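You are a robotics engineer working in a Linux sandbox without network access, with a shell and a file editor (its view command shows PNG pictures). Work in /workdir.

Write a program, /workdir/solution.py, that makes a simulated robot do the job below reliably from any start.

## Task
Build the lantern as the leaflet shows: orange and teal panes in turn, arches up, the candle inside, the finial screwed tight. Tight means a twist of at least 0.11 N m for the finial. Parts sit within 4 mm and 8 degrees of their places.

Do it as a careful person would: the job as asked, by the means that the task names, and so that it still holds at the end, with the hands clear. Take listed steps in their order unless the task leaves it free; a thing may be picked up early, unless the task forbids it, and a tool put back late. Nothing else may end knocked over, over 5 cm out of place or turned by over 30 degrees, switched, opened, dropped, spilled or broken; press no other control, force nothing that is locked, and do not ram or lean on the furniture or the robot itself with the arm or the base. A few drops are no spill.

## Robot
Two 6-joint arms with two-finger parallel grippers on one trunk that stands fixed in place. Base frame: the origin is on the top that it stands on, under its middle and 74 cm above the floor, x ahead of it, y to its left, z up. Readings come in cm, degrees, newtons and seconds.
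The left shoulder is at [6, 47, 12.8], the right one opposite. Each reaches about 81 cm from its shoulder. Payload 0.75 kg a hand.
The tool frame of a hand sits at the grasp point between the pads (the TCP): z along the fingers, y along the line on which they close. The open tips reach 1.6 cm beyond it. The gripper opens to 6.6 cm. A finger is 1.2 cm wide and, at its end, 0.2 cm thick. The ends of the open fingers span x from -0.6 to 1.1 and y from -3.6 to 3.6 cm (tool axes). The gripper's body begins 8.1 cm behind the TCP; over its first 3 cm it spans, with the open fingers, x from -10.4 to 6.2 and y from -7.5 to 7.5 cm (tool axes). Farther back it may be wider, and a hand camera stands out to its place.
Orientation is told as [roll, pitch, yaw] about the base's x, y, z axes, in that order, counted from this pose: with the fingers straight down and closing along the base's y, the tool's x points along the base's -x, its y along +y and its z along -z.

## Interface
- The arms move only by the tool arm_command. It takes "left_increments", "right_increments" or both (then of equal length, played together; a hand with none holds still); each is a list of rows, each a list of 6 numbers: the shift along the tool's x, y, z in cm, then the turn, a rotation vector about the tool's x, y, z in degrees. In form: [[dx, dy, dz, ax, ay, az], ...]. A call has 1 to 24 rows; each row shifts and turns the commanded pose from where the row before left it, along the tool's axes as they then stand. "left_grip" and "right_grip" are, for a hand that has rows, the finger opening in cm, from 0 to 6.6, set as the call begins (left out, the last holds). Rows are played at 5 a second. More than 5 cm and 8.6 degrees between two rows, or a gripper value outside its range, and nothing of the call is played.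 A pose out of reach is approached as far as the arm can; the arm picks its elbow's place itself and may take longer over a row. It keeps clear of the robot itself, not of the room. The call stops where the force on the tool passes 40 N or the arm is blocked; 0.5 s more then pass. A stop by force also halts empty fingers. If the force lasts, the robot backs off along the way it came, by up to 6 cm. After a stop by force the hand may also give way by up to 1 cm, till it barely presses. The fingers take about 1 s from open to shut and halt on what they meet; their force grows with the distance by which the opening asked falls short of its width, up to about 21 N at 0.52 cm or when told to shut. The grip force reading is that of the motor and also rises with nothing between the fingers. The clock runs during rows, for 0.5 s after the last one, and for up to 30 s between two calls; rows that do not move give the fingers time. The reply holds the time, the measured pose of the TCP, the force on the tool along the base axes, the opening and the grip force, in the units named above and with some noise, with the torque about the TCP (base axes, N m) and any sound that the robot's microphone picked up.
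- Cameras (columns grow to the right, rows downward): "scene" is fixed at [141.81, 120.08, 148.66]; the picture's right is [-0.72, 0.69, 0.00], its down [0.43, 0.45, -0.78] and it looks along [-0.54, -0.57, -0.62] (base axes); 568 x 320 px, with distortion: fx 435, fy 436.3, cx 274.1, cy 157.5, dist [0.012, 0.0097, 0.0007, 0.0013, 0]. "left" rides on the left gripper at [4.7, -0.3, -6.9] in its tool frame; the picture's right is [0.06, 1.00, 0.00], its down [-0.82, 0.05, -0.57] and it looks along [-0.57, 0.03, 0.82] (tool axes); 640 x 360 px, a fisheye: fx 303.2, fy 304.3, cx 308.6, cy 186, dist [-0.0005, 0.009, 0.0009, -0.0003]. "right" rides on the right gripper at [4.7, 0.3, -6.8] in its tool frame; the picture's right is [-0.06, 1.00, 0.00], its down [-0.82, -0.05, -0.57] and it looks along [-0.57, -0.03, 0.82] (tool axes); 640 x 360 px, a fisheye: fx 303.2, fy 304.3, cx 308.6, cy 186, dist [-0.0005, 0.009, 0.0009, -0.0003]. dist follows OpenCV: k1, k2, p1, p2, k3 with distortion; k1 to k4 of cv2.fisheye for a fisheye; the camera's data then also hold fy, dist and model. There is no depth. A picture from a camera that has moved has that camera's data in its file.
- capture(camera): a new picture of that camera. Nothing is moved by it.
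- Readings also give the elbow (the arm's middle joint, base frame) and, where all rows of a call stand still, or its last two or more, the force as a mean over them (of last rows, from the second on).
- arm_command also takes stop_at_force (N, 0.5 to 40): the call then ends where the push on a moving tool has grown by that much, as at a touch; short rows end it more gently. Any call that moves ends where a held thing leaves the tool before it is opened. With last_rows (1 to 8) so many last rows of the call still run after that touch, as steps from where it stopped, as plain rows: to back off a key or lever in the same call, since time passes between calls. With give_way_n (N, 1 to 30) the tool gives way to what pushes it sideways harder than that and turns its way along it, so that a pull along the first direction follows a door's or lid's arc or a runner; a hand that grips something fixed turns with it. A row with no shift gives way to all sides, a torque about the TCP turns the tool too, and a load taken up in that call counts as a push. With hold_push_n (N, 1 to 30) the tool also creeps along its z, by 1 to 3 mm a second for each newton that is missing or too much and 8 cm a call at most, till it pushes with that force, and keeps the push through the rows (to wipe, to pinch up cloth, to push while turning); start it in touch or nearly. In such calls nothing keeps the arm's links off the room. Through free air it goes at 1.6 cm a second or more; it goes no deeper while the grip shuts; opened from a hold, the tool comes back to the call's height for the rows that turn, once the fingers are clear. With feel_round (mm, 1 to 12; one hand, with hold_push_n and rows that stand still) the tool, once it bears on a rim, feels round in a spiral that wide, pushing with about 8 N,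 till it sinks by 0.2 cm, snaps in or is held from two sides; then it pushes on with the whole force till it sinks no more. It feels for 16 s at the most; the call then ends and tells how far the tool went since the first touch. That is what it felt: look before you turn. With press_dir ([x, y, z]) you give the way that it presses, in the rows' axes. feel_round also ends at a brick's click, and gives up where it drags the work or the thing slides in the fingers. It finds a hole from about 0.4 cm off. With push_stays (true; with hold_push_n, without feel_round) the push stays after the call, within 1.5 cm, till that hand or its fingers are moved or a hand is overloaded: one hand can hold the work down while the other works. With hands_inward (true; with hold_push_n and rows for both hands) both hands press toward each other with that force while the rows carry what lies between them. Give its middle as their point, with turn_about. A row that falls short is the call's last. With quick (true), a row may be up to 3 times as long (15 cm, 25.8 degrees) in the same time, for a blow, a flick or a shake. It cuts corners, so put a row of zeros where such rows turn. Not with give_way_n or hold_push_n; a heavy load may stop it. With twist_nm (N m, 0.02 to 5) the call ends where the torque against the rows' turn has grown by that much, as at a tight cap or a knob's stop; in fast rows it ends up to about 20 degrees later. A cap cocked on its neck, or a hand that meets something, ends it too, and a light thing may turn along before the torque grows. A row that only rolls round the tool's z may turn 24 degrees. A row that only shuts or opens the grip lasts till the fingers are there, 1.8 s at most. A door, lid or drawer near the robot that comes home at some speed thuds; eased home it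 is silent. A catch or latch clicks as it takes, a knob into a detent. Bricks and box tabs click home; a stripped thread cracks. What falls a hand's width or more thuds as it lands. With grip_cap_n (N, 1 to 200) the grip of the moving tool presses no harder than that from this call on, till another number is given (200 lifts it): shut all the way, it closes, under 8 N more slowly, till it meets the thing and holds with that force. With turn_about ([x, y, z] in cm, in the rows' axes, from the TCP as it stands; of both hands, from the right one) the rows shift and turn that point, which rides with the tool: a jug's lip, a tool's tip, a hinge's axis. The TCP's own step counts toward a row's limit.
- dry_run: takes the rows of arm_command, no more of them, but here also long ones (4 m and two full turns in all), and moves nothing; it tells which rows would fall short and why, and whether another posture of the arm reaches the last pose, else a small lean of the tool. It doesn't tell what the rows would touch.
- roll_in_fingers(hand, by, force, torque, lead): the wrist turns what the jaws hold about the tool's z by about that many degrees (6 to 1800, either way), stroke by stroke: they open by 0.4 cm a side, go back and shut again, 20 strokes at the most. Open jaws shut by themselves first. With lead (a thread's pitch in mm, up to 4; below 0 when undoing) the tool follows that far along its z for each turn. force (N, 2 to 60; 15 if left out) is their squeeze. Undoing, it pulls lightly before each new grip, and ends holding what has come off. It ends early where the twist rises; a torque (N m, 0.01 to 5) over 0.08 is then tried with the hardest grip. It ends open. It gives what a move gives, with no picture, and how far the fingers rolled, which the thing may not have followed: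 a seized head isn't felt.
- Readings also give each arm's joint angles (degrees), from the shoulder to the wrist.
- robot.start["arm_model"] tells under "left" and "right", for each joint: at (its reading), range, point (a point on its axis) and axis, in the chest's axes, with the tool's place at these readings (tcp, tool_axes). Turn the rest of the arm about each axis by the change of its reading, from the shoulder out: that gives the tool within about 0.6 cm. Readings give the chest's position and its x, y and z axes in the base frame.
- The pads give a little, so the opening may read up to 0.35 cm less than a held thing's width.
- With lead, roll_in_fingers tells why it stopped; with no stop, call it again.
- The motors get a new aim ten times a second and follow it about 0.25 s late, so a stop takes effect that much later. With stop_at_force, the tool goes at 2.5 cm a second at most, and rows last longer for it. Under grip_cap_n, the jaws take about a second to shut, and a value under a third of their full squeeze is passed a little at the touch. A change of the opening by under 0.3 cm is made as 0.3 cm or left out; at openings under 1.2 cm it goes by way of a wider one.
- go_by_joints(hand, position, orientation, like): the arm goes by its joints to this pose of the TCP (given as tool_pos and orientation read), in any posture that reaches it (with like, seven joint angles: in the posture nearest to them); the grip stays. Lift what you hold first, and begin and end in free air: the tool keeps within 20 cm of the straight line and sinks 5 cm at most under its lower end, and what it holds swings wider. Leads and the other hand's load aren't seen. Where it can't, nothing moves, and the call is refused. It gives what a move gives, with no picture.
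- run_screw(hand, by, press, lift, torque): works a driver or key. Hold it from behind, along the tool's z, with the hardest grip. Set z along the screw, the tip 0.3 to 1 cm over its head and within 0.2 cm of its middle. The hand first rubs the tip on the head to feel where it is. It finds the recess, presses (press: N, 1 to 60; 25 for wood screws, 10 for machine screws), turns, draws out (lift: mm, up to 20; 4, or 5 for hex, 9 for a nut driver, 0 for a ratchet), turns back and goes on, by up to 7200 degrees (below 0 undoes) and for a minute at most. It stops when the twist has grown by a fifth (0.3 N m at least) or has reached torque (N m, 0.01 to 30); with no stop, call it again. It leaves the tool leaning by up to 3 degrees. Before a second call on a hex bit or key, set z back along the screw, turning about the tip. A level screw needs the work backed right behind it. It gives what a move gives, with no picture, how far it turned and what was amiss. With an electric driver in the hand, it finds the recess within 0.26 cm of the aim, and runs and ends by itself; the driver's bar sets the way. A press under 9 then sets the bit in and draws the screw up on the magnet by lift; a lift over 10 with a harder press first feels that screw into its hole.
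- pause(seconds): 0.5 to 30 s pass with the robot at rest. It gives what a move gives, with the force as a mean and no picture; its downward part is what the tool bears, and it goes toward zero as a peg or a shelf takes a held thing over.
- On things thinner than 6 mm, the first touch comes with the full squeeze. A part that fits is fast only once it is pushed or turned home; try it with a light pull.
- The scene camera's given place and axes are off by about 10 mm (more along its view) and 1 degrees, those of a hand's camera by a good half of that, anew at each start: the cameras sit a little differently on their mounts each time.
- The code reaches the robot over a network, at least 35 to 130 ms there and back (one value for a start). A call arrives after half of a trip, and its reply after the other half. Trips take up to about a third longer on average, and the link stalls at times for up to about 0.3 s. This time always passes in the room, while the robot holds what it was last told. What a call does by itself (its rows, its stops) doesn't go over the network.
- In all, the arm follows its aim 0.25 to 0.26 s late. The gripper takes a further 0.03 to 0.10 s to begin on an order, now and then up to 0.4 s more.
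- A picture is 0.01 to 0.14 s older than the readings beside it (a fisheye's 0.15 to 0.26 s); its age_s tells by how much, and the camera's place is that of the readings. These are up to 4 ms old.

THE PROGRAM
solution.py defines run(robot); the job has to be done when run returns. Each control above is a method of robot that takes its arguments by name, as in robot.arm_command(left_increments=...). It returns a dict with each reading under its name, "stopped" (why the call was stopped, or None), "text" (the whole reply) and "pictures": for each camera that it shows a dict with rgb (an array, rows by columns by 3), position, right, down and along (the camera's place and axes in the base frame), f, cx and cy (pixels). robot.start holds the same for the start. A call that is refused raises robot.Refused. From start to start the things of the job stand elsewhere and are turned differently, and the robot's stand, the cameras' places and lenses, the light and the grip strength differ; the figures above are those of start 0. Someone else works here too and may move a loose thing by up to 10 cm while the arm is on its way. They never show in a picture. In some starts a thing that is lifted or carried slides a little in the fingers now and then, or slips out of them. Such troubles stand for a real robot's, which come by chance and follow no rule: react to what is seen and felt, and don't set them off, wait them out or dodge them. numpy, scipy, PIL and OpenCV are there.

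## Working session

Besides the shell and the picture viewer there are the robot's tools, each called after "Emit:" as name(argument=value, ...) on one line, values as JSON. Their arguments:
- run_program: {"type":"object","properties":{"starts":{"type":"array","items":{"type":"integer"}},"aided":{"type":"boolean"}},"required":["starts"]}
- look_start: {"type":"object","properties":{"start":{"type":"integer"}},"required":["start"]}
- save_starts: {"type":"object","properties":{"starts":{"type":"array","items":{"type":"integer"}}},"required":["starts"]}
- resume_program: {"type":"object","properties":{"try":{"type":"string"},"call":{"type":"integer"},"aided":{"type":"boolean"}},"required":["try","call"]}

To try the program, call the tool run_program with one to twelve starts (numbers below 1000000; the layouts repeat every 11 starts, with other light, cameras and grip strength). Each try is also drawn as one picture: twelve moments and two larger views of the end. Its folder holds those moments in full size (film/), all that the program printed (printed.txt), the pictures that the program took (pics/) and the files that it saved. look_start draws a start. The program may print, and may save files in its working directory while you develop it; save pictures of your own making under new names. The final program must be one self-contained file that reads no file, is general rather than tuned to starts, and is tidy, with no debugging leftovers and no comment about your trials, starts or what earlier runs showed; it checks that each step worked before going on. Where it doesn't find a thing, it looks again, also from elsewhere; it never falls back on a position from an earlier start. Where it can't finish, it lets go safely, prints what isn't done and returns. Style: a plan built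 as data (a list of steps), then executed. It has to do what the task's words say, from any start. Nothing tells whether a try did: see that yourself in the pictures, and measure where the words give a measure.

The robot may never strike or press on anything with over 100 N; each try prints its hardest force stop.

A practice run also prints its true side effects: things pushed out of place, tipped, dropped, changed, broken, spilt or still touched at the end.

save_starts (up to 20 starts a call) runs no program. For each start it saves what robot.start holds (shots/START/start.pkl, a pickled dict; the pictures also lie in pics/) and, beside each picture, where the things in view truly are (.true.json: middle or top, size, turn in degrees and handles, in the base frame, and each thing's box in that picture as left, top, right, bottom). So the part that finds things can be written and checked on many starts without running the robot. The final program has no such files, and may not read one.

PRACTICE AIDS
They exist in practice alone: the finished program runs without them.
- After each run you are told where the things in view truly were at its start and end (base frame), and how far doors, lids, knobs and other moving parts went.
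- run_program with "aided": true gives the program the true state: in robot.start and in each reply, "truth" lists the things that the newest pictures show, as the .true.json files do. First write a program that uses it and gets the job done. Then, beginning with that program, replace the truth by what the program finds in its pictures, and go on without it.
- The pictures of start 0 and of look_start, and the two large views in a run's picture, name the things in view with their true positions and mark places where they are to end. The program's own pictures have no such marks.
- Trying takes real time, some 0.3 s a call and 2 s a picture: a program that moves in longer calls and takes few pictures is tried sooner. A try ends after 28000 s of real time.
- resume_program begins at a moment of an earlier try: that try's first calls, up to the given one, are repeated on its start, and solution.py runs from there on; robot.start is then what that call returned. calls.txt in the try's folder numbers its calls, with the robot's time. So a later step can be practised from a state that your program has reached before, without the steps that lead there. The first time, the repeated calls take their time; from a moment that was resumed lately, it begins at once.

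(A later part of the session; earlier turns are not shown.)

```bash
cd /workdir && cat src/c_shape.py src/d_parts.py src/e_view.py src/f_calib.py src/g_things.py
```

```text
# ----------------------------------------------------------------------------
# Shapes: edges (point and direction) to match, and convex solids that hide edges
# ----------------------------------------------------------------------------


def segment(a, b, step=0.4, trim=0.15):
    a, b = np.asarray(a, float), np.asarray(b, float)
    length = np.linalg.norm(b - a)
    t = np.linspace(trim / length, 1 - trim / length, max(2, int(length / step)))[:, None]
    return np.hstack([a + t * (b - a), np.tile((b - a) / length, (len(t), 1))])


def arc(radius, z, first=0, last=360, step=0.4):
    n = max(2, int(np.radians(last - first) * radius / step))
    a = first + (last - first) * (np.arange(n) + 0.5) / n
    return np.hstack([polar(radius, a, z), polar(1, a + 90)])


def outline(corners, step=0.4, trim=0.15):
    return np.vstack([segment(a, b, step, trim) for a, b in zip(corners, np.roll(corners, -1, 0))])


def faces(*polygons):
    """The planes (outward normal, distance) of the convex solid around some polygons."""
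    planes = ConvexHull(np.vstack(polygons)).equations * [1, 1, 1, -1]
    return planes[np.unique(planes.round(4) + 0.0, axis=0, return_index=True)[1]]


def rectangle(x, y, z):
    return np.array([[x, y, z], [-x, y, z], [-x, -y, z], [x, -y, z]], float)


def hexagon(radius, z):
    return polar(radius, np.arange(6) * 60.0, z)


def moved_edges(T, edges):
    return np.hstack([apply(T, edges[:, :3]), edges[:, 3:] @ T[:3, :3].T])


def moved_solids(T, solids, grow=0.0):
    out = []
    for planes in solids:
        normals = planes[:, :3] @ T[:3, :3].T
        out.append(np.c_[normals, planes[:, 3] + normals @ T[:3, 3] + grow])
    return out


def hidden(points, eye, solids):
    """Which points one of the solids hides from the eye."""
    out = np.zeros(len(points), bool)
    for planes in solids:
        a = points @ planes[:, :3].T - planes[:, 3]
        b = planes[:, :3] @ eye - planes[:, 3]
        t = a / np.where(np.abs(a - b) < 1e-9, 1e-9, a - b)
        enter = np.where((a > 0) & (b <= 0), t, 0).max(1)
        leave = np.where((a <= 0) & (b > 0), t, 1).min(1)
        out |= (enter < leave) & ~((a > 0) & (b > 0)).any(1)
    return out


class Shape:
    def __init__(self):
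        self.lines, self.cones, self.solids = np.zeros((0, 6)), [], []

    def draw(self, *edges):
        self.lines = np.vstack([self.lines, *edges])
        return self

    def prism(self, lower, upper, step=0.5, rims=(True, True), ribs=True):
        self.solids.append(faces(lower, upper))
        self.draw(*[outline(np.asarray(p), step) for p, on in zip((lower, upper), rims) if on])
        return self.draw(*[segment(a, b, step, 0.1) for a, b in zip(lower, upper) if ribs])

    def cone(self, r0, z0, r1, z1, step=0.4, rims=(True, True), sides=True):
        around = np.arange(16) * 22.5
        self.solids.append(faces(polar(r0, around, z0), polar(r1, around, z1)))
        if sides:
            self.cones.append((np.eye(4), r0, z0, r1, z1, step))
        return self.draw(*[arc(r, z, step=step) for r, z, on in zip((r0, r1), (z0, z1), rims) if on])

    def add(self, other, T=np.eye(4)):
        self.cones += [(T @ cone[0], *cone[1:]) for cone in other.cones]
        self.solids += moved_solids(T, other.solids)
        return self.draw(moved_edges(T, other.lines))

    def edges(self, eye):
        """The edges and outlines that the eye (in the shape's frame) can see."""
        parts = [self.lines]
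        for T, r0, z0, r1, z1, step in self.cones:
            e = apply(inverse(T), eye)
            c = (r0 + (r1 - r0) / (z1 - z0) * (e[2] - z0)) / (np.hypot(e[0], e[1]) + 1e-9)
            for side in (-1, 1) if abs(c) < 0.98 else ():
                a = np.degrees(np.arctan2(e[1], e[0]) + side * np.arccos(c))
                parts.append(moved_edges(T, segment(polar(r0, a, z0), polar(r1, a, z1), step, 0.1)))
        edges = np.vstack(parts)
        return edges[~hidden(edges[:, :3], eye, moved_solids(np.eye(4), self.solids, -0.04))]


def finger_shape(width):
    """Both fingers, in the frame of the fingertips."""
    def cut(side, depth, thickness):
        back, front, gap = -0.52 - 0.363 * depth, 0.52 + 0.175 * depth, 0.101 * depth
        corners = np.array([[front, gap, -depth], [back, gap, -depth], [back, thickness, -depth], [front, thickness, -depth]])
        return (corners + [0, width / 2, 0]) * [1, side, 1]

    shape = Shape()
    for side in (-1, 1):
        tip, root = cut(side, 0, 0.004), cut(side, 3, 1.525)
        shape.draw(segment(tip[0], tip[1], 0.1, 0.2), segment(tip[3], root[3], 0.25, 0.3),
                   segment(tip[1], root[1], 0.25, 0.3))
        shape.solids += [faces(tip, cut(side, 8, 4.06)), faces(cut(side, 4.9, 4.6), cut(side, 8, 8.0))]
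    return shape


# ----------------------------------------------------------------------------
# The parts of the kit
# ----------------------------------------------------------------------------

SOCKET_RADIUS, SOCKET_TOP = 6.5, 2.6
POST_HEIGHT, PEG, PANE_HEIGHT, COLLAR_TOP = 12.7, 1.8, 10.8, 7.41


def base_shape():
    sixth = Shape().cone(1.35, 0.9, 1.35, SOCKET_TOP, rims=(False, False), sides=False)
    sixth.draw(arc(1.35, SOCKET_TOP, -100, 100, 0.35),
               outline(polar(0.82, np.array([180, 300, 60]), SOCKET_TOP), 0.35, 0.3))
    wall = Shape().prism(rectangle(0.46, 3.25, 0.9), rectangle(0.46, 3.25, SOCKET_TOP), rims=(False, False), ribs=False)
    wall.draw(*[segment([x, -1.8, SOCKET_TOP], [x, 1.8, SOCKET_TOP]) for x in (-0.46, 0.46)])
    shape = Shape().prism(hexagon(9, 0), hexagon(9, 0.6), 0.55)
    for k in range(6):
        shape.add(sixth, turn(2, 60 * k) @ shift(SOCKET_RADIUS))
        shape.add(wall, turn(2, 60 * k + 30) @ shift(SOCKET_RADIUS * np.cos(np.pi / 6)))
    return shape.draw(arc(2.41, 2.27, step=0.5), arc(1.99, 2.27, step=0.5))


def post_shape():
    third = Shape().draw(arc(0.875, POST_HEIGHT, 16, 104, 0.22), arc(0.9, PEG, 16, 104, 0.15),
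                         segment([0.335, -0.2, POST_HEIGHT], [0.335, 0.2, POST_HEIGHT], 0.13, 0.08))
    for y in (-0.2, 0.2):
        third.draw(segment([0.335, y, POST_HEIGHT], [0.875, y, POST_HEIGHT], 0.13, 0.1),
                   segment([0.875, y, PEG], [0.875, y, POST_HEIGHT], 0.7, 0.4))
    shape = Shape().cone(0.9, PEG, 0.9, POST_HEIGHT, 0.5, (False, False))
    for k in range(3):
        shape.add(third, turn(2, 120 * k))
    return shape


def candle_shape():
    shape = Shape().cone(1.89, 0, 1.89, 5.65, 0.3, (True, False)).cone(1.89, 5.65, 1.73, 5.8, 0.3, (False, True), False)
    return shape.cone(0.13, 5.9, 0.46, 6.62, 0.2, (False, False)).cone(0.46, 6.62, 0.03, 7.8, 0.2, (False, False))


def box_shape(x, y, z, step=0.5):
    return Shape().prism(rectangle(x / 2, y / 2, 0), rectangle(x / 2, y / 2, z), step)


def pane_shape():
    """The hand's camera sees a held pane edge on, so its short ends have to count."""
    ends = [segment([x, -0.15, z], [x, 0.15, z], 0.035, 0.08) for x in (-2.85, 2.85) for z in (0, PANE_HEIGHT)]
    return box_shape(5.7, 0.3, PANE_HEIGHT, 0.35).draw(*ends)


def roof_shape():
    shape = Shape().prism(hexagon(8, 0), hexagon(8.5, 1.43), ribs=False)
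    shape.solids.append(faces(hexagon(8.5, 1.43), hexagon(5.31, 2.48)))
    shape.prism(hexagon(5.31, 2.48), hexagon(4.5, 3.97))
    shape.prism(hexagon(4.5, 3.97), hexagon(1.4, 5.67), rims=(False, False))
    return shape.cone(1.5, 5.4, 1.5, COLLAR_TOP, 0.3, (False, True)).cone(0.3, COLLAR_TOP, 0.3, 8.1, 0.2, (False, True))


def finial_shape():
    shape = Shape().cone(1.32, 0, 1.32, 1.35, 0.2).cone(1.32, 1.35, 0.63, 1.67, rims=(False, False), sides=False)
    return shape.cone(0.63, 1.67, 0.965, 2.46, 0.2, (False, False)).cone(0.965, 2.46, 0.05, 3.8, 0.2, (False, False))


BASE, POST, CANDLE, ROOF, FINIAL = base_shape(), post_shape(), candle_shape(), roof_shape(), finial_shape()
MAST_RADIUS = 2.3
MAST = Shape().cone(5.5, 0, 5.5, 3).cone(4, 3, 4, 10).cone(MAST_RADIUS, 10, MAST_RADIUS, 70)
PANE, BLOCK, RACK = pane_shape(), box_shape(9.6, 15, 2.4), box_shape(7, 21.2, 2.1)
BLOCK_SEATS = [shift(x, y, 0.7) for x in (-2.5, 2.5) for y in (-5, 0, 5)]
RACK_SEATS = [shift(0, y, 0.5) for y in np.arange(-9, 10, 3.6)]
SOCKETS = [turn(2, 60 * k) @ shift(SOCKET_RADIUS, 0, 0.9) for k in range(6)]
SLOTS = [turn(2, 60 * k + 30) @ shift(SOCKET_RADIUS * np.cos(np.pi / 6), 0, SOCKET_TOP) @ turn(2, 90) for k in range(6)]


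# ----------------------------------------------------------------------------
# Pictures of the hand cameras, and fitting shapes to them
# ----------------------------------------------------------------------------


def sample(image, uv):
    uv = np.asarray(uv, np.float32)
    flat = uv.reshape(-1, 2)
    padded = np.vstack([flat, np.zeros((-len(flat) % 1024, 2), np.float32)]).reshape(-1, 1024, 2)
    out = cv2.remap(image, padded, None, cv2.INTER_LINEAR, borderMode=cv2.BORDER_REPLICATE)
    return out.reshape((-1,) + image.shape[2:])[:len(flat)].reshape(uv.shape[:-1] + image.shape[2:])


class Fit:
    """A fitted pose, the share of its edges that were found, and how well they pin it."""

    def __init__(self, pose, share, count, information):
        self.pose, self.share, self.count, self.information = pose, share, count, information


class View:
    def __init__(self, picture, arm):
        self.rgb, self.arm, self.q, self.width = picture["rgb"], arm, arm.q.copy(), arm.width
        self.focal = np.array([picture["f"], picture["fy"]])
        self.centre = np.array([picture["cx"], picture["cy"]])
        self.dist = np.array(picture["dist"], float)
        self.size = np.array(self.rgb.shape[1::-1])
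        self.image = cv2.GaussianBlur(12 * np.sqrt(self.rgb.astype(np.float32) + 4), (0, 0), 0.7)
        self.fields = {}
        self.locate()

    def locate(self):
        """Place the camera by the arm's calibration."""
        self.hand = self.arm.pose_at(self.q)
        self.camera = self.hand @ self.arm.eye
        self.eye = self.camera[:3, 3]
        self.fingers = moved_solids(self.hand, finger_shape(self.width).solids, 0.1)

    def project(self, points):
        c = (np.asarray(points, float) - self.eye) @ self.camera[:3, :3]
        r = np.hypot(c[..., 0], c[..., 1]) + 1e-12
        t = np.arctan2(r, c[..., 2])
        bent = t * np.polyval(np.r_[self.dist[::-1], 1], t * t)
        return self.centre + self.focal * c[..., :2] * (bent / r)[..., None]

    def inside(self, uv, border=4):
        return (np.all((uv > border) & (uv < self.size - border), -1)
                & (np.linalg.norm((uv - self.centre) / self.focal, axis=-1) < 1.02))

    def shows(self, points, blockers=()):
        return self.inside(self.project(points)) & ~hidden(points, self.eye, self.fingers + list(blockers))

    def colours(self, points):
        """The colours at these points, with the table as white."""
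        smooth = cv2.GaussianBlur(self.rgb.astype(np.float32), (0, 0), 1.0)
        around = grid(span(20, 1.5), span(20, 1.5), [0.0]) + [*self.eye[:2], 0]
        table = sample(smooth, self.project(around[self.shows(around)])) + 1
        table = table[table.min(1) >= np.median(table.min(1))]
        return sample(smooth, self.project(points)) / np.median(table, 0)

    def visible(self, shape, T, blockers):
        edges = shape.edges(apply(inverse(T), self.eye))
        points = apply(T, edges[:, :3])
        return edges[self.inside(self.project(points)) & ~hidden(points, self.eye, blockers)]

    def crossing(self, edges):
        """Where edges lie in the picture, and the directions along and across them."""
        uv = self.project(edges[:, :3])
        along = unit(self.project(edges[:, :3] + 0.01 * edges[:, 3:]) - uv)
        return uv, along, along[:, ::-1] * [-1, 1]

    def find_edges(self, edges, reach):
        """The nearest clear edge of the picture across each given one, within reach pixels."""
        uv, along, across = self.crossing(edges)
        s = span(reach + 1, 0.5)
        line = uv[:, None] + s[:, None] * across[:, None]
        profile = sum(sample(self.image, line + k * along[:, None]) for k in (-1, 0, 1)) / 3
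        slope = np.linalg.norm(profile[:, 2:] - profile[:, :-2], axis=2) / np.sqrt(3)
        s, middle = s[2:-2], slope[:, 1:-1]
        peaks = (middle >= slope[:, :-2]) & (middle >= slope[:, 2:]) & (middle > 2.0)
        merit = peaks * np.minimum(middle, 10) * np.exp(-(s / reach) ** 2)
        i, k = merit.argmax(1), np.arange(len(edges))
        a, b, c = slope[k, i], slope[k, i + 1], slope[k, i + 2]
        offset = s[i] + np.clip(0.25 * (a - c) / np.minimum(a - 2 * b + c, -1e-6), -0.25, 0.25)
        return uv + offset[:, None] * across, across, merit.max(1) > 0

    def fit(self, shape, T, sigma, blockers=(), reaches=(5, 3, 2, 2), prior=None):
        """Fit a shape's pose; sigma tells how far (cm, degrees, in its frame) it may be from the prior."""
        prior = T if prior is None else prior
        stiffness = 1 / np.maximum(np.asarray(sigma, float), 1e-4) ** 2
        blockers = self.fingers + list(blockers)
        for reach in reaches:
            edges = self.visible(shape, T, blockers)
            if len(edges) < 8:
                return Fit(prior, 0.0, 0, np.zeros((6, 6)))
            found, across, ok = self.find_edges(moved_edges(T, edges), reach)
            for _ in range(3):
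                points = apply(T, edges[:, :3])
                uv = self.project(points)
                miss = np.sum((found - uv) * across, 1)
                pull = np.stack([np.sum((self.project(points + 0.01 * T[:3, k]) - uv) * across, 1) / 0.01
                                 for k in range(3)], 1)
                J = np.hstack([pull, np.radians(np.cross(edges[:, :3], pull))])
                weight = ok / (1 + (miss / (0.25 * reach)) ** 2) / (0.5 * reach) ** 2
                information = J.T @ (J * weight[:, None])
                away = to_vector(inverse(prior) @ T)
                T = T @ from_vector(np.linalg.solve(information + np.diag(stiffness),
                                                    J.T @ (weight * miss) - stiffness * away))
        good = ok & (np.abs(miss) < 0.9)
        return Fit(T, good.mean(), int(good.sum()), information)

    def edge_field(self, blur):
        """For each pixel the direction (as a doubled angle) of the edges near it."""
        if blur not in self.fields:
            gx, gy = (cv2.Sobel(self.image, cv2.CV_32F, 1 - k, k, scale=1 / 8) for k in (0, 1))
            xx, yy, xy = (gx * gx).mean(2), (gy * gy).mean(2), (gx * gy).mean(2)
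            self.fields[blur] = cv2.GaussianBlur(np.dstack([xx - yy, 2 * xy]) / (xx + yy + 9)[..., None], (0, 0), blur)
        return self.fields[blur]

    def sweep(self, shape, T, offsets, blockers=(), blur=1.5, points=160):
        """Rate many small changes of a pose (rows of 6) by the edges under the shape."""
        edges = self.visible(shape, T, self.fingers + list(blockers))
        if len(edges) < 8:
            return np.zeros(len(offsets))
        edges = edges[::max(1, len(edges) // points)]
        across = self.crossing(moved_edges(T, edges))[2]
        doubled = np.c_[across[:, 0] ** 2 - across[:, 1] ** 2, 2 * across[:, 0] * across[:, 1]]
        turns = Rotation.from_rotvec(offsets[:, 3:], degrees=True).as_matrix()
        places = edges[:, :3] @ turns.transpose(0, 2, 1) + offsets[:, None, :3]
        return np.sum(sample(self.edge_field(blur), self.project(apply(T, places))) * doubled, 2).mean(1)

    def search(self, shape, T, offsets, sigma, blockers=(), blur=1.5, keep=3):
        """Sweep, then fit from the best few places."""
        rating, fits = self.sweep(shape, T, offsets, blockers, blur), []
        steps = np.array([np.diff(np.unique(c)).min() if np.ptp(c) else 1 for c in offsets.T])
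        for _ in range(keep):
            best = offsets[rating.argmax()]
            fits.append(self.fit(shape, T @ from_vector(best), sigma, blockers))
            rating[np.all(np.abs(offsets - best) < 2.5 * steps, 1)] = -1
        return max(fits, key=lambda f: f.count * f.share)


def changes(x=(0, 1), y=(0, 1), z=(0, 1), roll=(0, 1), pitch=(0, 1), yaw=(0, 1)):
    """All combinations of changes of a pose, each given as (half range, step)."""
    return grid(*[span(*r) for r in (x, y, z, roll, pitch, yaw)])


# ----------------------------------------------------------------------------
# Calibration: the camera against the fingertips, and the joints against the lantern's base
# ----------------------------------------------------------------------------


def calibrate_eye(arm, views):
    """Find the fingertips in the pictures, and so the camera's place on the hand."""
    offsets = changes((1.0, 0.07), (1.0, 0.07), (1.8, 0.12))
    offsets[:, :3] = offsets[:, :3] @ arm.eye[:3, :3].T
    found = []
    for view in views:
        shape, view.fingers = finger_shape(view.width), []
        shape.solids = []
        start = np.median(found, 0) if found else offsets[view.sweep(shape, view.hand, offsets).argmax()]
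        fit = view.fit(shape, view.hand @ from_vector(start), [1, 1, 1, 0.8, 0.8, 0.8], reaches=(4, 3, 2, 2))
        if fit.share > 0.85:
            found.append(to_vector(inverse(view.hand) @ fit.pose))
    if found:
        arm.eye = inverse(from_vector(np.median(found, 0))) @ arm.eye
    for view in views:
        view.locate()
    return found


ERROR_SIGMA = np.r_[[1.5] * 6, [0.7] * 3, [0.15] * 3, [0.6] * 3]


def calibrate_joints(series):
    """Fit the arms' errors to series of sightings (view, fit) in each of which the base stood still.

    Gives the pose of the base in the last series.
    """
    series = [sightings for sightings in series if sightings]
    arms = list({view.arm.side: view.arm for sightings in series for view, _ in sightings}.values())
    places, terms = [level(sightings[0][1].pose) for sightings in series], []
    for k, sightings in enumerate(series):
        for view, fit in sightings:
            spread = np.linalg.inv(fit.information + 1e-4 * np.eye(6)) + np.diag([0.06] * 3 + [0.15] * 3) ** 2
            terms.append((view, k, inverse(view.hand) @ fit.pose, np.linalg.cholesky(np.linalg.inv(spread)).T))

    def unpack(x):
        errors = {arm.side: x[15 * k:15 * k + 15] for k, arm in enumerate(arms)}
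        moves = x[15 * len(arms):].reshape(-1, 3)
        return errors, [place @ upright(m[0], m[1], 0, m[2]) for place, m in zip(places, moves)]

    def misses(x):
        errors, poses = unpack(x)
        out = [e / ERROR_SIGMA for e in errors.values()]
        for view, k, seen, weight in terms:
            miss = to_vector(inverse(view.arm.pose_at(view.q, errors[view.arm.side]) @ seen) @ poses[k])
            miss[5] = wrap(miss[5], 60)
            out.append(weight @ miss)
        return np.concatenate(out)

    x = least_squares(misses, np.zeros(15 * len(arms) + 3 * len(places)), max_nfev=6).x
    result = least_squares(misses, x, loss="soft_l1", f_scale=2.0, max_nfev=10)
    note("  calibration", len(terms), round(result.cost))
    errors, poses = unpack(result.x)
    for arm in arms:
        arm.errors = errors[arm.side]
    return poses[-1]
# ----------------------------------------------------------------------------
# The things on the table, and how a hand keeps clear of them
# ----------------------------------------------------------------------------


class Thing:
    """A thing that stands on the table, with the parts that stand in it."""

    def __init__(self, name, body, symmetry, parts=(), pose=None):
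        self.name, self.body, self.symmetry, self.pose = name, body, symmetry, pose
        self.parts = dict(parts)           # key: (shape, seat)

    def shape(self):
        whole = Shape().add(self.body)
        for shape, seat in self.parts.values():
            whole.add(shape, seat)
        return whole

    def pose_of(self, key):
        """The pose of one of its parts, or its own."""
        return self.pose if key is None else self.pose @ self.parts[key][1]

    def remove(self, key):
        if key is None:
            self.pose = None
        else:
            del self.parts[key]

    def top(self):
        return self.shape().lines[:, 2].max()

    def solids(self, grow=0.0, body=True, without=()):
        own = [(self.body, np.eye(4))] * body + [part for key, part in self.parts.items() if key not in without]
        return [] if self.pose is None else [s for shape, seat in own
                                             for s in moved_solids(self.pose @ seat, shape.solids, grow)]


def hand_points(width):
    """Points on the outside of the fingers and on the underside of the gripper's body."""
    depth = np.arange(0.0, 9.7, 1.2)
    across = width / 2 + 0.2 + 0.51 * depth + 2.0 * (depth > 4.6)
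    fingers = [np.c_[x * (0.55 + 0.36 * depth), y * np.minimum(across, 7.5), -depth] for x in (-1, 0, 1) for y in (-1, 1)]
    body = grid(np.linspace(-10.6, 6, 9), np.linspace(-7.5, 7.5, 9), [-9.7])
    return np.vstack(fingers + [body[(np.abs(body[:, 0]) < 3) | (np.abs(body[:, 1]) < 4)]])


class Obstacles:
    def __init__(self, solids):
        self.planes = np.vstack(solids)
        self.starts = np.cumsum([0] + [len(s) for s in solids[:-1]])

    def gaps(self, points):
        """How far each point is from the nearest solid."""
        return np.maximum.reduceat(points @ self.planes[:, :3].T - self.planes[:, 3], self.starts, 1).min(1)


HAND_HULL = faces(hand_points(6.6), hand_points(6.6) - [0, 0, 5])


def clear_of_mast(T):
    """The hand's pose T, shifted away from the mast if it comes too near."""
    hand, axis = Obstacles([HAND_HULL]), grid([0.0], [0.0], np.arange(10, 50, 2))
    while hand.gaps(apply(inverse(T), axis)).min() < MAST_RADIUS + 1.5:
        T = shift(*0.3 * unit(T[:2, 3])) @ T
    return T


def level(T):
    return upright(T[0, 3], T[1, 3], 0, yaw_of(T))


def awkwardness(arm, T, heights, points, obstacles):
    """How unfit the pose T is for the arm, when the hand has to rise from it by these heights."""
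    cost = 0.0
    for height in heights:
        q = arm.joints_for(shift(z=height) @ T)
        if q is None or arm.lean(q) > arm.room - 0.7 or q[2] < 24 or q[4] > JOINT_HIGH[4] - 6:
            return np.inf
        cost = max(cost, (q[5] / 110) ** 2 + (max(abs(q[5]) - 150, 0) / 6) ** 2 + (max(50 - q[2], 0) / 12) ** 2)
    gaps = obstacles.gaps(apply(T, points))
    return cost + 4 * np.sum(np.sort(np.maximum(1.2 - gaps, 0))[-3:] ** 2) + 40 * (gaps.min() < 0)
```

```bash
cd /workdir && cat src/g_tz_find.py src/g_u_pane.py src/h_builder.py
```

```text
# ----------------------------------------------------------------------------
# Finding things on the table
# ----------------------------------------------------------------------------

CELL = 0.4


def colour_chart(views, points):
    """How surely every view that shows a point sees something coloured there (0 to 1)."""
    chart = np.full(len(points), np.nan)
    for view in views:
        seen = view.shows(points, MAST.solids) & (unit(view.eye - points)[:, 2] > 0.6)
        if seen.any():
            c = view.colours(points[seen])
            chart[seen] = np.fmin(chart[seen], np.clip((np.ptp(c, axis=1) / (c.max(1) + 0.1) - 0.1) / 0.12, 0, 1))
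    return np.nan_to_num(chart, nan=0.4)


def peaks(rating, apart, count):
    """The indices of the best cells of a chart that lie some cells apart."""
    rating, out = rating.copy(), []
    for _ in range(count):
        i, j = np.unravel_index(rating.argmax(), rating.shape)
        out.append((i, j))
        rating[max(i - apart, 0):i + apart + 1, max(j - apart, 0):j + apart + 1] = -np.inf
    return out


def by_colour(views, shape, symmetry, xs, ys, free):
    """Likely poses of a coloured thing, from its footprint."""
    chart = colour_chart(views, grid(xs, ys, [0.5])).reshape(len(xs), len(ys)).astype(np.float32)
    cells = span(np.hypot(*shape.lines[:, :2].T).max() + 2.5, CELL)
    yaws, ratings = np.arange(0, max(symmetry, 1), 4.0), []
    for yaw in yaws:
        gaps = Obstacles(moved_solids(turn(2, yaw), shape.solids)).gaps(grid(cells, cells, [0.15]))
        inner, rim = gaps < 0, (gaps > 0.5) & (gaps < 2)
        mask = (inner / inner.sum() - 0.8 * rim / rim.sum()).reshape(len(cells), -1).astype(np.float32)
        ratings.append(cv2.filter2D(chart, -1, mask, borderType=cv2.BORDER_REPLICATE))
    best, rating = np.argmax(ratings, 0), np.where(free, np.max(ratings, 0), -1)
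    return [upright(xs[i], ys[j], 0, yaws[best[i, j]]) for i, j in peaks(rating, 5, 5)
            if rating[i, j] > max(0.3, rating.max() - 0.25)]


def by_outline(views, shape, xs, ys, free, blockers):
    """Likely places of a small round thing, from its outline in each view."""
    ratings = np.zeros((len(views), *free.shape))
    for i, j in grid(np.arange(0, len(xs), 12), np.arange(0, len(ys), 12)):
        tile = np.s_[i:i + 12, j:j + 12]
        places = grid(xs[tile[0]], ys[tile[1]], [0.0])
        middle = places.mean(0)
        for view, rating in zip(views, ratings) if free[tile].any() else ():
            seen = view.shows(places + [0, 0, 2], blockers) & (unit(view.eye - places)[:, 2] > 0.6)
            if seen.mean() > 0.3:
                found = view.sweep(shape, shift(*middle), np.c_[places - middle, 0 * places], blur=1.5, points=60)
                rating[tile] = (seen * found).reshape(rating[tile].shape)
    rating = np.linalg.norm([cv2.dilate(r, np.ones((5, 5))) + 0.1 * r for r in ratings], 4, axis=0)
    return [upright(xs[i], ys[j]) for i, j in peaks(np.where(free, rating, -1), 6, 5)]


def confirm(views, shape, T, symmetry, blockers):
    """Fit a guess in the views that show it best. Gives the share of edges found, and the sightings."""
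    def worth(view):
        return len(view.visible(shape, T, view.fingers + blockers)) / np.linalg.norm(view.eye - T[:3, 3])

    ranked = sorted(views, key=worth, reverse=True)[:3]
    offsets = changes((1.5, 0.25), (1.5, 0.25), yaw=(8 * bool(symmetry), 2))
    sigma = [1, 1, 0.3, 0.7, 0.7, 3 if symmetry else 0]
    fits = [(view, view.search(shape, T, offsets, sigma, blockers, 2.0, 2))
            for view in ranked if worth(view) > 0.5 * worth(ranked[0])]
    return (np.mean([fit.share for _, fit in fits]) if fits else 0.0), fits


def find(thing, views, low, high, others):
    """Search a stretch of the table for a thing. Gives the share of its edges found, and the sightings."""
    xs, ys = (np.arange(a, b, CELL) for a, b in zip(low, high))
    free = (Obstacles(others).gaps(grid(xs, ys, [0.5])) > 1).reshape(len(xs), len(ys))
    if thing.symmetry:
        guesses = by_colour(views, thing.body, min(thing.symmetry, 180), xs, ys, free)
        guesses += [T @ turn(2, 180) for T in guesses if thing.symmetry > 180]
    else:
        guesses = by_outline(views, thing.body, xs, ys, free, others)
    results = [confirm(views, thing.shape(), T, thing.symmetry, others) for T in guesses]
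    vnote("  find", thing.name, [(round(float(s), 2), T[:2, 3].round(1).tolist()) for (s, _), T in zip(results, guesses)])
    return max(results, key=lambda r: r[0], default=(0.0, []))


def room_beside(arm, views):
    """How far the upper arm may lean out: a wall may stand where the table ends."""
    ends, out = [], np.arange(48, 72, 0.25)
    for view in views:
        lines = np.stack([grid([x], -arm.sign * out, [0.0]) for x in np.arange(18, 33)])
        lines = lines[[view.shows(line[:64]).all() for line in lines]]
        if len(lines) >= 5:
            c = np.log(view.colours(lines) + 0.05)
            step = np.median(np.linalg.norm(c[:, 4:] - c[:, :-4], axis=2), 0)
            if step.max() > 0.2:
                ends.append(out[2:-2][np.argmax(step > max(0.2, 0.4 * step.max()))])
    if -arm.sign * arm.robot.start["pictures"]["scene"]["position"][1] > abs(arm.shoulder[1]) + MOST_ROOM:
        return MOST_ROOM                   # the scene camera looks in from that side
    return np.clip(np.median(ends) - abs(arm.shoulder[1]) - 0.5, LEAST_ROOM, 15.0) if ends else LEAST_ROOM


def tints(views, rack):
    """How much more teal than orange each pane in the rack looks."""
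    seen = {key: [] for key in rack.parts}
    glass = grid(span(1.5, 0.3), [0.0], np.arange(2, 9, 0.4))
    for view in views:
        fit = view.search(rack.shape(), rack.pose, changes((2, 0.25), (2, 0.25)), [1, 1, 0.5, 1, 1, 2], blur=2.0, keep=2)
        placed = Thing(rack.name, rack.body, rack.symmetry, rack.parts, fit.pose)
        for key, (_, seat) in rack.parts.items() if fit.share > 0.55 else ():
            points = apply(fit.pose @ seat, glass)
            facing = np.abs(unit(view.eye - points) @ fit.pose[:3, 1]) > 0.2
            points = points[facing & view.shows(points, placed.solids(0.1, without=[key]))]
            if len(points):
                c = view.colours(points)
                seen[key] += list((c[:, 2] - c[:, 0]) / (c.sum(1) + 0.05))
    return {key: np.percentile(values, 70) for key, values in seen.items() if len(values) > 20}
# ----------------------------------------------------------------------------
# Panes: a hand's camera sees the pane between its fingers edge on
# ----------------------------------------------------------------------------


def pane_corners(view, T, reach):
    """Find the two ends of a pane's top edge within reach. Gives points on the rays to them, the near one first."""
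    near = np.sign(apply(inverse(T), view.eye)[0])
    s, y = -near * span(2.85 + reach, 0.02), span(0.24, 0.03)
    points = apply(T, grid(s, y, [PANE_HEIGHT])).reshape(len(s), len(y), 3)
    uv = view.project(points)
    colours = sample(view.image, uv)
    along, across = (np.linalg.norm(np.gradient(uv, axis=k), axis=2) for k in (0, 1))
    sharp = np.linalg.norm(np.gradient(colours[:, 6:11].mean(1), axis=0), axis=1) / along[:, 8] * view.inside(uv[:, 8])
    sides = np.linalg.norm(np.gradient(colours, axis=1), axis=2) / across
    sides = np.minimum(sides[:, 1:6].max(1), sides[:, 11:16].max(1))
    flanked = np.cumsum((np.clip(sides / 8, 0, 1) - 0.6) * along[:, 8])
    found = []
    for end, merit in ((near, np.sqrt(sharp)), (-near, flanked + 6 * sharp / (sharp + 6))):
        off = (s - 2.85 * end) / reach
        k = np.argmax(np.where(np.abs(off) < 1, merit - off ** 2, -np.inf))
        around = np.linalg.norm(uv[:, 8] - uv[k, 8], axis=1) < 3
        found.append(np.average(points[around, 8], 0, sharp[around] ** 2 + 1e-6))
    return np.array(found)
# ----------------------------------------------------------------------------
# The kinds of parts: how each is held and how deep it goes in
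# ----------------------------------------------------------------------------

ANY_YAW = range(0, 360, 15)
ANY_PITCH = (0, 5, -5, 10, -10, 15, -15, 20, -20, 25, 30)
PADS = shift(z=-0.8)                       # where a part turns in the fingers


class Kind:
    def __init__(self, name, shape, height, width, depth, grip_height, opening,
                 pivot=0.0, back=0.0, yaws=ANY_YAW, pitches=ANY_PITCH):
        self.name, self.shape, self.height, self.width, self.depth = name, shape, height, width, depth
        self.grip_height, self.opening, self.pivot, self.back = grip_height, opening, pivot, back
        self.yaws, self.pitches = yaws, pitches
        self.hover = height - grip_height + 1.5    # this far above the grasp the fingers are clear

    def grasp(self, yaw, pitch):
        """The pose of the fingertips in the part's frame."""
        return hand_pose(0, 0, self.grip_height + self.pivot, yaw, pitch) @ shift(self.back, 0, self.pivot)


CANDLE_KIND = Kind("candle", CANDLE, 7.8, 3.62, 1.47, 3.6, 5.6)
POST_KIND = Kind("post", POST, POST_HEIGHT, 1.67, 1.7, 9.7, 3.4)
PANE_KIND = Kind("pane", PANE, PANE_HEIGHT, 0.18, 11.0, 7.2, 1.4, pivot=2.6, yaws=(0, 180), pitches=(0, 5, 10, 15, 20, 25))
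ROOF_KIND = Kind("roof", ROOF, 8.1, 2.9, 1.0, 5.9, 5.0, pitches=(0, 5, -5, 10, -10, 15))
FINIAL_KIND = Kind("finial", FINIAL, 3.8, 2.58, 0.7, 0.5, 4.6, back=FINGERTIP[0, 3])


class Load:
    """A part in a hand: its kind, its pose in the hand, and the pose it was taken from."""

    def __init__(self, kind, held, origin):
        self.kind, self.held, self.origin = kind, held, origin


# ----------------------------------------------------------------------------
# The workbench: what stands where, and looking for it
# ----------------------------------------------------------------------------

POST_TOP = SOCKETS[0][2, 3] + POST_HEIGHT
LOOKOUTS = [[(10, 26, 90), (14, 24, 135), (18, 21, 180), (30, 24, 180), (30, 6, 180)],   # x, out to the side, yaw
            [(22, 24, 90), (8, 20, 150), (25, 28, 50), (20, 20, 0), (24, 10, 120)]]
AROUND_BASE = [(140, 4, 17), (140, 2, 10), (70, 5, 17), (70, 2, 10), (0, 2, 10), (0, 4, 17)]   # yaw, set back, height
FOUND = 0.55                               # the share of its edges that shows a thing is there


class Bench:
    def __init__(self, robot):
        self.robot = robot
        self.arms = [Arm(robot, "left"), Arm(robot, "right")]
        self.base = Thing("base", BASE, 60)
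        self.block = Thing("post block", BLOCK, 360, enumerate((POST, seat) for seat in BLOCK_SEATS))
        self.rack = Thing("pane rack", RACK, 180, enumerate((PANE, seat) for seat in RACK_SEATS))
        self.roof = Thing("roof", ROOF, 60)
        self.finial = Thing("finial", FINIAL, 0)
        self.candle = Thing("candle", CANDLE, 0)
        self.loose = [self.rack, self.block, self.roof, self.finial, self.candle]
        self.things = [self.base, *self.loose, Thing("mast", MAST, 0, pose=np.eye(4))]
        self.colours = {}                  # of the panes in the rack
        self.tallest = POST_TOP

    def look(self, arm):
        return View(self.robot.capture(camera=arm.side)["pictures"][arm.side], arm)

    def solids(self, but=None, key=None, grow=0.0):
        """The solids of everything on the table, but for one thing or one of its parts."""
        return [s for thing in self.things if thing is not but or key is not None
                for s in thing.solids(grow, without=[key] * (thing is but))]

    def go(self, arm, T, **options):
        """Take the hand, with what it holds, over everything to a pose."""
        other = self.arms[arm is self.arms[0]]
        if np.linalg.norm((other.pose - self.rest(other))[:3, 3]) > 2:
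            self.park(other)
        arm.travel(T, self.tallest + 2 + (arm.load.kind.grip_height if arm.load else 0), **options)

    @staticmethod
    def rest(arm):
        return hand_pose(27, -30 * arm.sign, 26, -10 * arm.sign)

    def park(self, arm):
        arm.travel(self.rest(arm), self.tallest + 2)

    def arm_for(self, thing):
        return self.arms[int(thing.pose[1, 3] < 0)]

    def look_round(self, arm, lookouts):
        views = []
        for x, y, yaw in lookouts:
            self.go(arm, hand_pose(x, -arm.sign * y, 27, arm.sign * yaw, 15), still=1)
            views.append(self.look(arm))
        return views

    def locate(self, thing, views):
        """Search some views for a thing; tells whether it was found."""
        results = []
        for arm in self.arms:
            own = [view for view in views if view.arm is arm]
            sides = sorted((-46 * arm.sign, (14 if thing is self.base else 3) * arm.sign))
            if own:
                results.append(find(thing, own, (-8, sides[0]), (40, sides[1]), self.solids(thing)))
        share, fits = max(results, key=lambda result: result[0])
        if share > FOUND:
            thing.pose = level(max((fit for _, fit in fits), key=lambda fit: fit.count).pose)
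        note("  locate", thing.name, round(share, 2), None if thing.pose is None else thing.pose[:2, 3])
        return share > FOUND

    def seek(self, thing, rounds=LOOKOUTS):
        """Look for a thing from more and more places till it is found."""
        arms = self.arms if thing.pose is None or thing.pose[1, 3] > 0 else self.arms[::-1]
        for lookouts in rounds:
            for arm in arms:
                if not (arm.load and arm.load.kind is ROOF_KIND) and self.locate(thing, self.look_round(arm, lookouts)):
                    return
        raise Trouble("the %s is not to be seen" % thing.name)

    def sight(self, view, thing, blockers=()):
        """Set a thing's pose by a near view; tells whether it is still about where it was."""
        blockers = self.solids(thing, grow=0.1) + list(blockers)
        sigma = [1, 1, 0.5, 0.7, 0.7, 3 if thing.symmetry else 0]
        shape = thing.shape()
        fit = view.fit(shape, thing.pose, sigma, blockers, prior=level(thing.pose))
        if fit.share < 0.75 or np.linalg.norm(fit.pose[:3, 3] - thing.pose[:3, 3]) > 0.15:
            offsets = changes((1.8, 0.15), (1.8, 0.15), (0.6, 0.3), yaw=(2 * bool(thing.symmetry), 2))
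            wide = view.search(shape, level(thing.pose), offsets, sigma, blockers, keep=2)
            fit = max(fit, wide, key=lambda f: f.count * f.share)
        note("  sight", thing.name, round(fit.share, 2), fit.count, to_vector(inverse(thing.pose) @ fit.pose))
        if fit.share > FOUND and fit.count > 25:
            thing.pose = fit.pose
        return fit.share > FOUND and fit.count > 25

    def circle_base(self, arm, sightings):
        """Look at the base from all round, for the calibration."""
        for yaw, back, height in AROUND_BASE:
            for attempt in range(3):
                x, y, _ = self.base.pose[:3, 3] - polar(back, yaw * arm.sign)
                self.go(arm, hand_pose(x, y, height, yaw * arm.sign), still=1)
                view = self.look(arm)
                fit = view.search(BASE, self.base.pose, changes((2.5, 0.25), (2.5, 0.25), (1, 0.5), yaw=(4, 2)),
                                  [2, 2, 2, 4, 4, 4], blur=2.5, keep=2)
                if fit.share > FOUND:
                    sightings[-1].append((view, fit))
                    break
                self.seek(self.base)
                sightings.append([])

    def survey(self):
        """Calibrate both arms and find everything."""
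        views, sightings = [], [[]]
        for arm in sorted(self.arms, key=lambda a: -abs(a.pose[1, 3])):
            self.park(arm)
        for arm in self.arms:
            own = self.look_round(arm, LOOKOUTS[0])
            calibrate_eye(arm, own)
            if not self.locate(self.base, own[-1:]):
                self.seek(self.base)
            self.circle_base(arm, sightings)
            views += own
        self.base.pose = calibrate_joints(sightings)
        for view in views:
            view.locate()
        for arm in self.arms:
            arm.room = room_beside(arm, [view for view in views if view.arm is arm])
        note("  room", [arm.room for arm in self.arms])
        for thing in [thing for thing in self.loose if not self.locate(thing, views)]:
            self.seek(thing, LOOKOUTS[::-1])
        self.sort_panes([view for view in views if view.arm is self.arm_for(self.rack)])

    def sort_panes(self, views):
        """Tell the three orange panes from the three teal ones."""
        seen = tints(views, self.rack)
        if len(seen) < 5:
            seen.update(tints(self.look_round(self.arm_for(self.rack), LOOKOUTS[1]), self.rack))
        if len(seen) < 5:
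            raise Trouble("the colours of the panes are not to be seen")
        middle = (min(seen.values()) + max(seen.values())) / 2
        order = sorted(self.rack.parts, key=lambda key: seen.get(key, middle))
        self.colours = dict(zip(order, ["orange"] * 3 + ["teal"] * 3))


# ----------------------------------------------------------------------------
# Taking parts and putting them in
# ----------------------------------------------------------------------------

NUDGES = [(0, 0), (0, 0), *polar(0.12, np.arange(0, 360, 120))[:, :2], *polar(0.2, np.arange(60, 360, 120))[:, :2]]


class Hands(Bench):
    def best_grasp(self, arm, thing, key, kind, seats, pitches):
        """The least awkward way to hold a part both where it is and on one of the seats."""
        part = thing.pose_of(key)
        points, obstacles = hand_points(kind.opening), Obstacles(self.solids(thing, key))
        near = [other.top() for other in self.things[:-1] if other.pose is not None and other is not self.base
                and np.linalg.norm(other.pose[:2, 3] - part[:2, 3]) < 22]
        rise = np.array([0, 0.5, 1]) * max(max(near) + 1 - part[2, 3], kind.hover)
        best = (np.inf, None, None)
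        for pitch in pitches:
            for yaw in kind.yaws:
                grasp, cost = kind.grasp(yaw, pitch), (pitch / 8) ** 2
                if cost < best[0]:
                    cost += awkwardness(arm, part @ grasp, rise, points, obstacles)
                for seat in seats if cost < best[0] else ():
                    total = cost + awkwardness(arm, self.base.pose @ seat @ grasp, (0, kind.depth + 1), points, obstacles)
                    best = min(best, (total, grasp, seat), key=lambda b: b[0])
                    if total == best[0] < np.inf: note_why[:] = pitch, yaw
        note("  grasp", round(best[0], 1), note_why)
        return best[1:]

    def choose_grasp(self, arm, thing, key, kind, seats, pitches=None):
        """A grasp and its seat; the arm leans out further only where nothing else will do."""
        room = arm.room
        for arm.room in np.arange(room, MOST_ROOM + 0.1, 1.5):
            grasp, seat = self.best_grasp(arm, thing, key, kind, seats, pitches or kind.pitches)
            if grasp is not None:
                return grasp, seat
        arm.room = room
        raise Trouble("there is no way to reach the %s" % kind.name)

    def see_part(self, view, thing, key, kind):
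        """The pose of a part that stands in a holder."""
        if key is None:
            return thing.pose
        offsets = changes(yaw=(60 * (kind is POST_KIND), 6))
        blockers = self.solids(thing, key, 0.05)
        fit = view.search(kind.shape, thing.pose_of(key), offsets, [0.1, 0.1, 0.05, 1, 1, 4], blockers, keep=min(len(offsets), 2))
        note("  part", round(fit.share, 2), fit.count, to_vector(inverse(thing.pose_of(key)) @ fit.pose))
        return fit.pose

    def fetch(self, thing, key, kind, seats, pitches=None):
        """Take a part. Gives the arm that holds it and the seat that suits the grasp."""
        for attempt in range(5):
            arm = self.arm_for(thing)
            grasp, seat = self.choose_grasp(arm, thing, key, kind, seats, pitches)
            above = shift(z=kind.hover)
            self.go(arm, above @ thing.pose_of(key) @ grasp, still=1, grip=kind.opening)
            view = self.look(arm)
            if not self.sight(view, thing):
                self.seek(thing)
                continue
            part = self.see_part(view, thing, key, kind)
            twist = yaw_of(inverse(thing.pose_of(key)) @ part)
            if abs(twist) > 12:
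                thing.parts[key] = kind.shape, thing.parts[key][1] @ turn(2, twist)
                continue
            if np.linalg.norm((above @ part @ grasp - arm.pose)[:2, 3]) > 0.3:
                arm.settle(above @ part @ grasp, across=0.15, along=0.6, tries=2)
            arm.move(shift(z=0.6) @ part @ grasp, pace=1.5)
            arm.settle(part @ grasp, across=0.1, tries=3)
            arm.grip(0)
            note("  width", arm.width, to_vector(inverse(part @ grasp) @ arm.pose))
            if abs(arm.width - kind.width) < 0.4:
                arm.load = Load(kind, inverse(arm.pose) @ part, part)
                thing.remove(key)
                return arm, seat
            self.let_go(arm, kind)
        raise Trouble("the %s could not be taken" % kind.name)

    def let_go(self, arm, kind):
        """Open the fingers and rise clear of the part."""
        arm.relax()
        arm.grip(kind.opening)
        arm.load = None
        arm.move(arm.raised(arm.pose, arm.pose[2, 3] + kind.hover), still=1)

    def see_load(self, view, load, in_plane=True):
        """Measure how a part sits in the hand; gives its solids."""
        shape = Shape().add(load.kind.shape, inverse(PADS) @ load.held)
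        free = 1.0 if in_plane else 0.0
        sigma = [0.3 * free, 0.1, 0.3 * free, 1, 2 * free, 3]
        fit = view.fit(shape, view.hand @ PADS, sigma)
        if in_plane:
            wide = view.search(shape, view.hand @ PADS, changes(x=(0.6, 0.15), z=(1.5, 0.1), pitch=(10, 1)), sigma, keep=2)
            fit = wide if wide.count * wide.share > 1.08 * fit.count * fit.share else fit
        note("  held", round(fit.share, 2), fit.count, to_vector(inverse(view.hand @ PADS) @ fit.pose))
        if fit.share < 0.45:
            raise Trouble("the %s is not to be seen in the hand" % load.kind.name)
        load.held = inverse(view.hand) @ fit.pose @ inverse(PADS) @ load.held
        return moved_solids(view.hand @ load.held, load.kind.shape.solids, 0.08)

    def inspect_pane(self, arm, hover):
        """Measure the pane in the hand where its lower corner shows against the bare table."""
        corner = apply(arm.load.held, [[2.85, 0, 0], [-2.85, 0, 0]])
        corner = corner[corner[:, 0].argmax()]
        solids = self.solids(grow=1.2)
        for x, y in sorted(grid(span(20, 2), span(20, 2)), key=np.linalg.norm):
            T = clear_of_mast(shift(x, y, 1) @ hover)
            eye, point = apply(T, [arm.eye[:3, 3], corner])
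            spot = eye + (point - eye) * (eye[2] - 0.3) / (eye[2] - point[2])
            if arm.joints_for(shift(z=1) @ T) is not None and 8 < spot[0] < 32 and not hidden(spot[None], eye, solids)[0]:
                self.go(arm, T, still=1)
                break
        self.see_load(self.look(arm), arm.load)

    def offset(self, arm, seat):
        """How far the part in the hand is from its seat."""
        return to_vector(inverse(self.base.pose @ seat) @ arm.pose @ arm.load.held)

    def carrying(self, arm, seat, height):
        """The pose of the hand that has its part this high over a seat."""
        return self.base.pose @ seat @ shift(z=height) @ inverse(arm.load.held)

    def line_up(self, arm, seat, nudge, first):
        """Bring the part just over the mouth of its seat, by sight."""
        load, depth = arm.load, arm.load.kind.depth
        for attempt in range(3):
            if load.kind is PANE_KIND:
                self.inspect_pane(arm, self.carrying(arm, seat, depth + 0.9))
            if first or attempt or load.kind is PANE_KIND:
                self.go(arm, self.carrying(arm, seat, depth + 0.9), still=1)
            view = self.look(arm)
            solids = self.see_load(view, load, load.kind is not PANE_KIND)
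            if load.kind is ROOF_KIND or self.sight(view, self.base, solids):
                break
            self.seek(self.base)
        else:
            raise Trouble("the lantern is not to be seen")
        arm.settle(self.carrying(arm, seat @ shift(*nudge), depth + 0.35), load.held[:3, 3], 0.055, 0.25, 5)
        note("  settled", self.offset(arm, seat))

    def sink(self, arm, seat, height):
        """Lower the part gently towards a height over its seat; tells whether it got about there."""
        for extra in (0.0, 0.45):
            arm.move(self.carrying(arm, seat, height - extra), pace=0.5 + 0.2 * abs(self.offset(arm, seat)[2] - height), learn=0)
            note("  sink", round(height, 2), self.offset(arm, seat), arm.reply["stopped"] or "")
            if self.offset(arm, seat)[2] < height + 0.25:
                return True
        return False

    def insert(self, arm, seat):
        """Put the part in the hand into its seat: try the mouth lightly, and go down only if it enters."""
        depth = arm.load.kind.depth
        steps = np.linspace(depth - 0.6, 0, int(depth / 3) + 2)
        for count, nudge in enumerate(NUDGES):
            self.line_up(arm, seat, nudge, count == 0)
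            if all(self.sink(arm, seat @ shift(*nudge), height) for height in steps):
                return
            arm.move(self.carrying(arm, seat, depth + 0.9), pace=1.2, still=1)
        raise Trouble("the %s does not go into its place" % arm.load.kind.name)

    def check(self, arm, kind, key, seat):
        """Look at a part that was put in, and note it as a part of the lantern."""
        view = self.look(arm)
        self.base.parts[key] = kind.shape, seat
        self.sight(view, self.base)
        fit = view.search(kind.shape, self.base.pose @ seat, changes(z=(1.2, 0.1)), [0.2, 0.2, 0.5, 1, 1, 3],
                          self.solids(self.base, key, 0.03), keep=2)
        miss = to_vector(inverse(self.base.pose @ seat) @ fit.pose)
        note("  check", round(fit.share, 2), fit.count, miss)
        return fit

    def add(self, thing, key, kind, name, seats):
        """Take a part, put it on one of the seats of the lantern and check it."""
        arm, seat = self.fetch(thing, key, kind, seats)
        self.insert(arm, seat)
        self.let_go(arm, kind)
        return self.check(arm, kind, name, seat)
```

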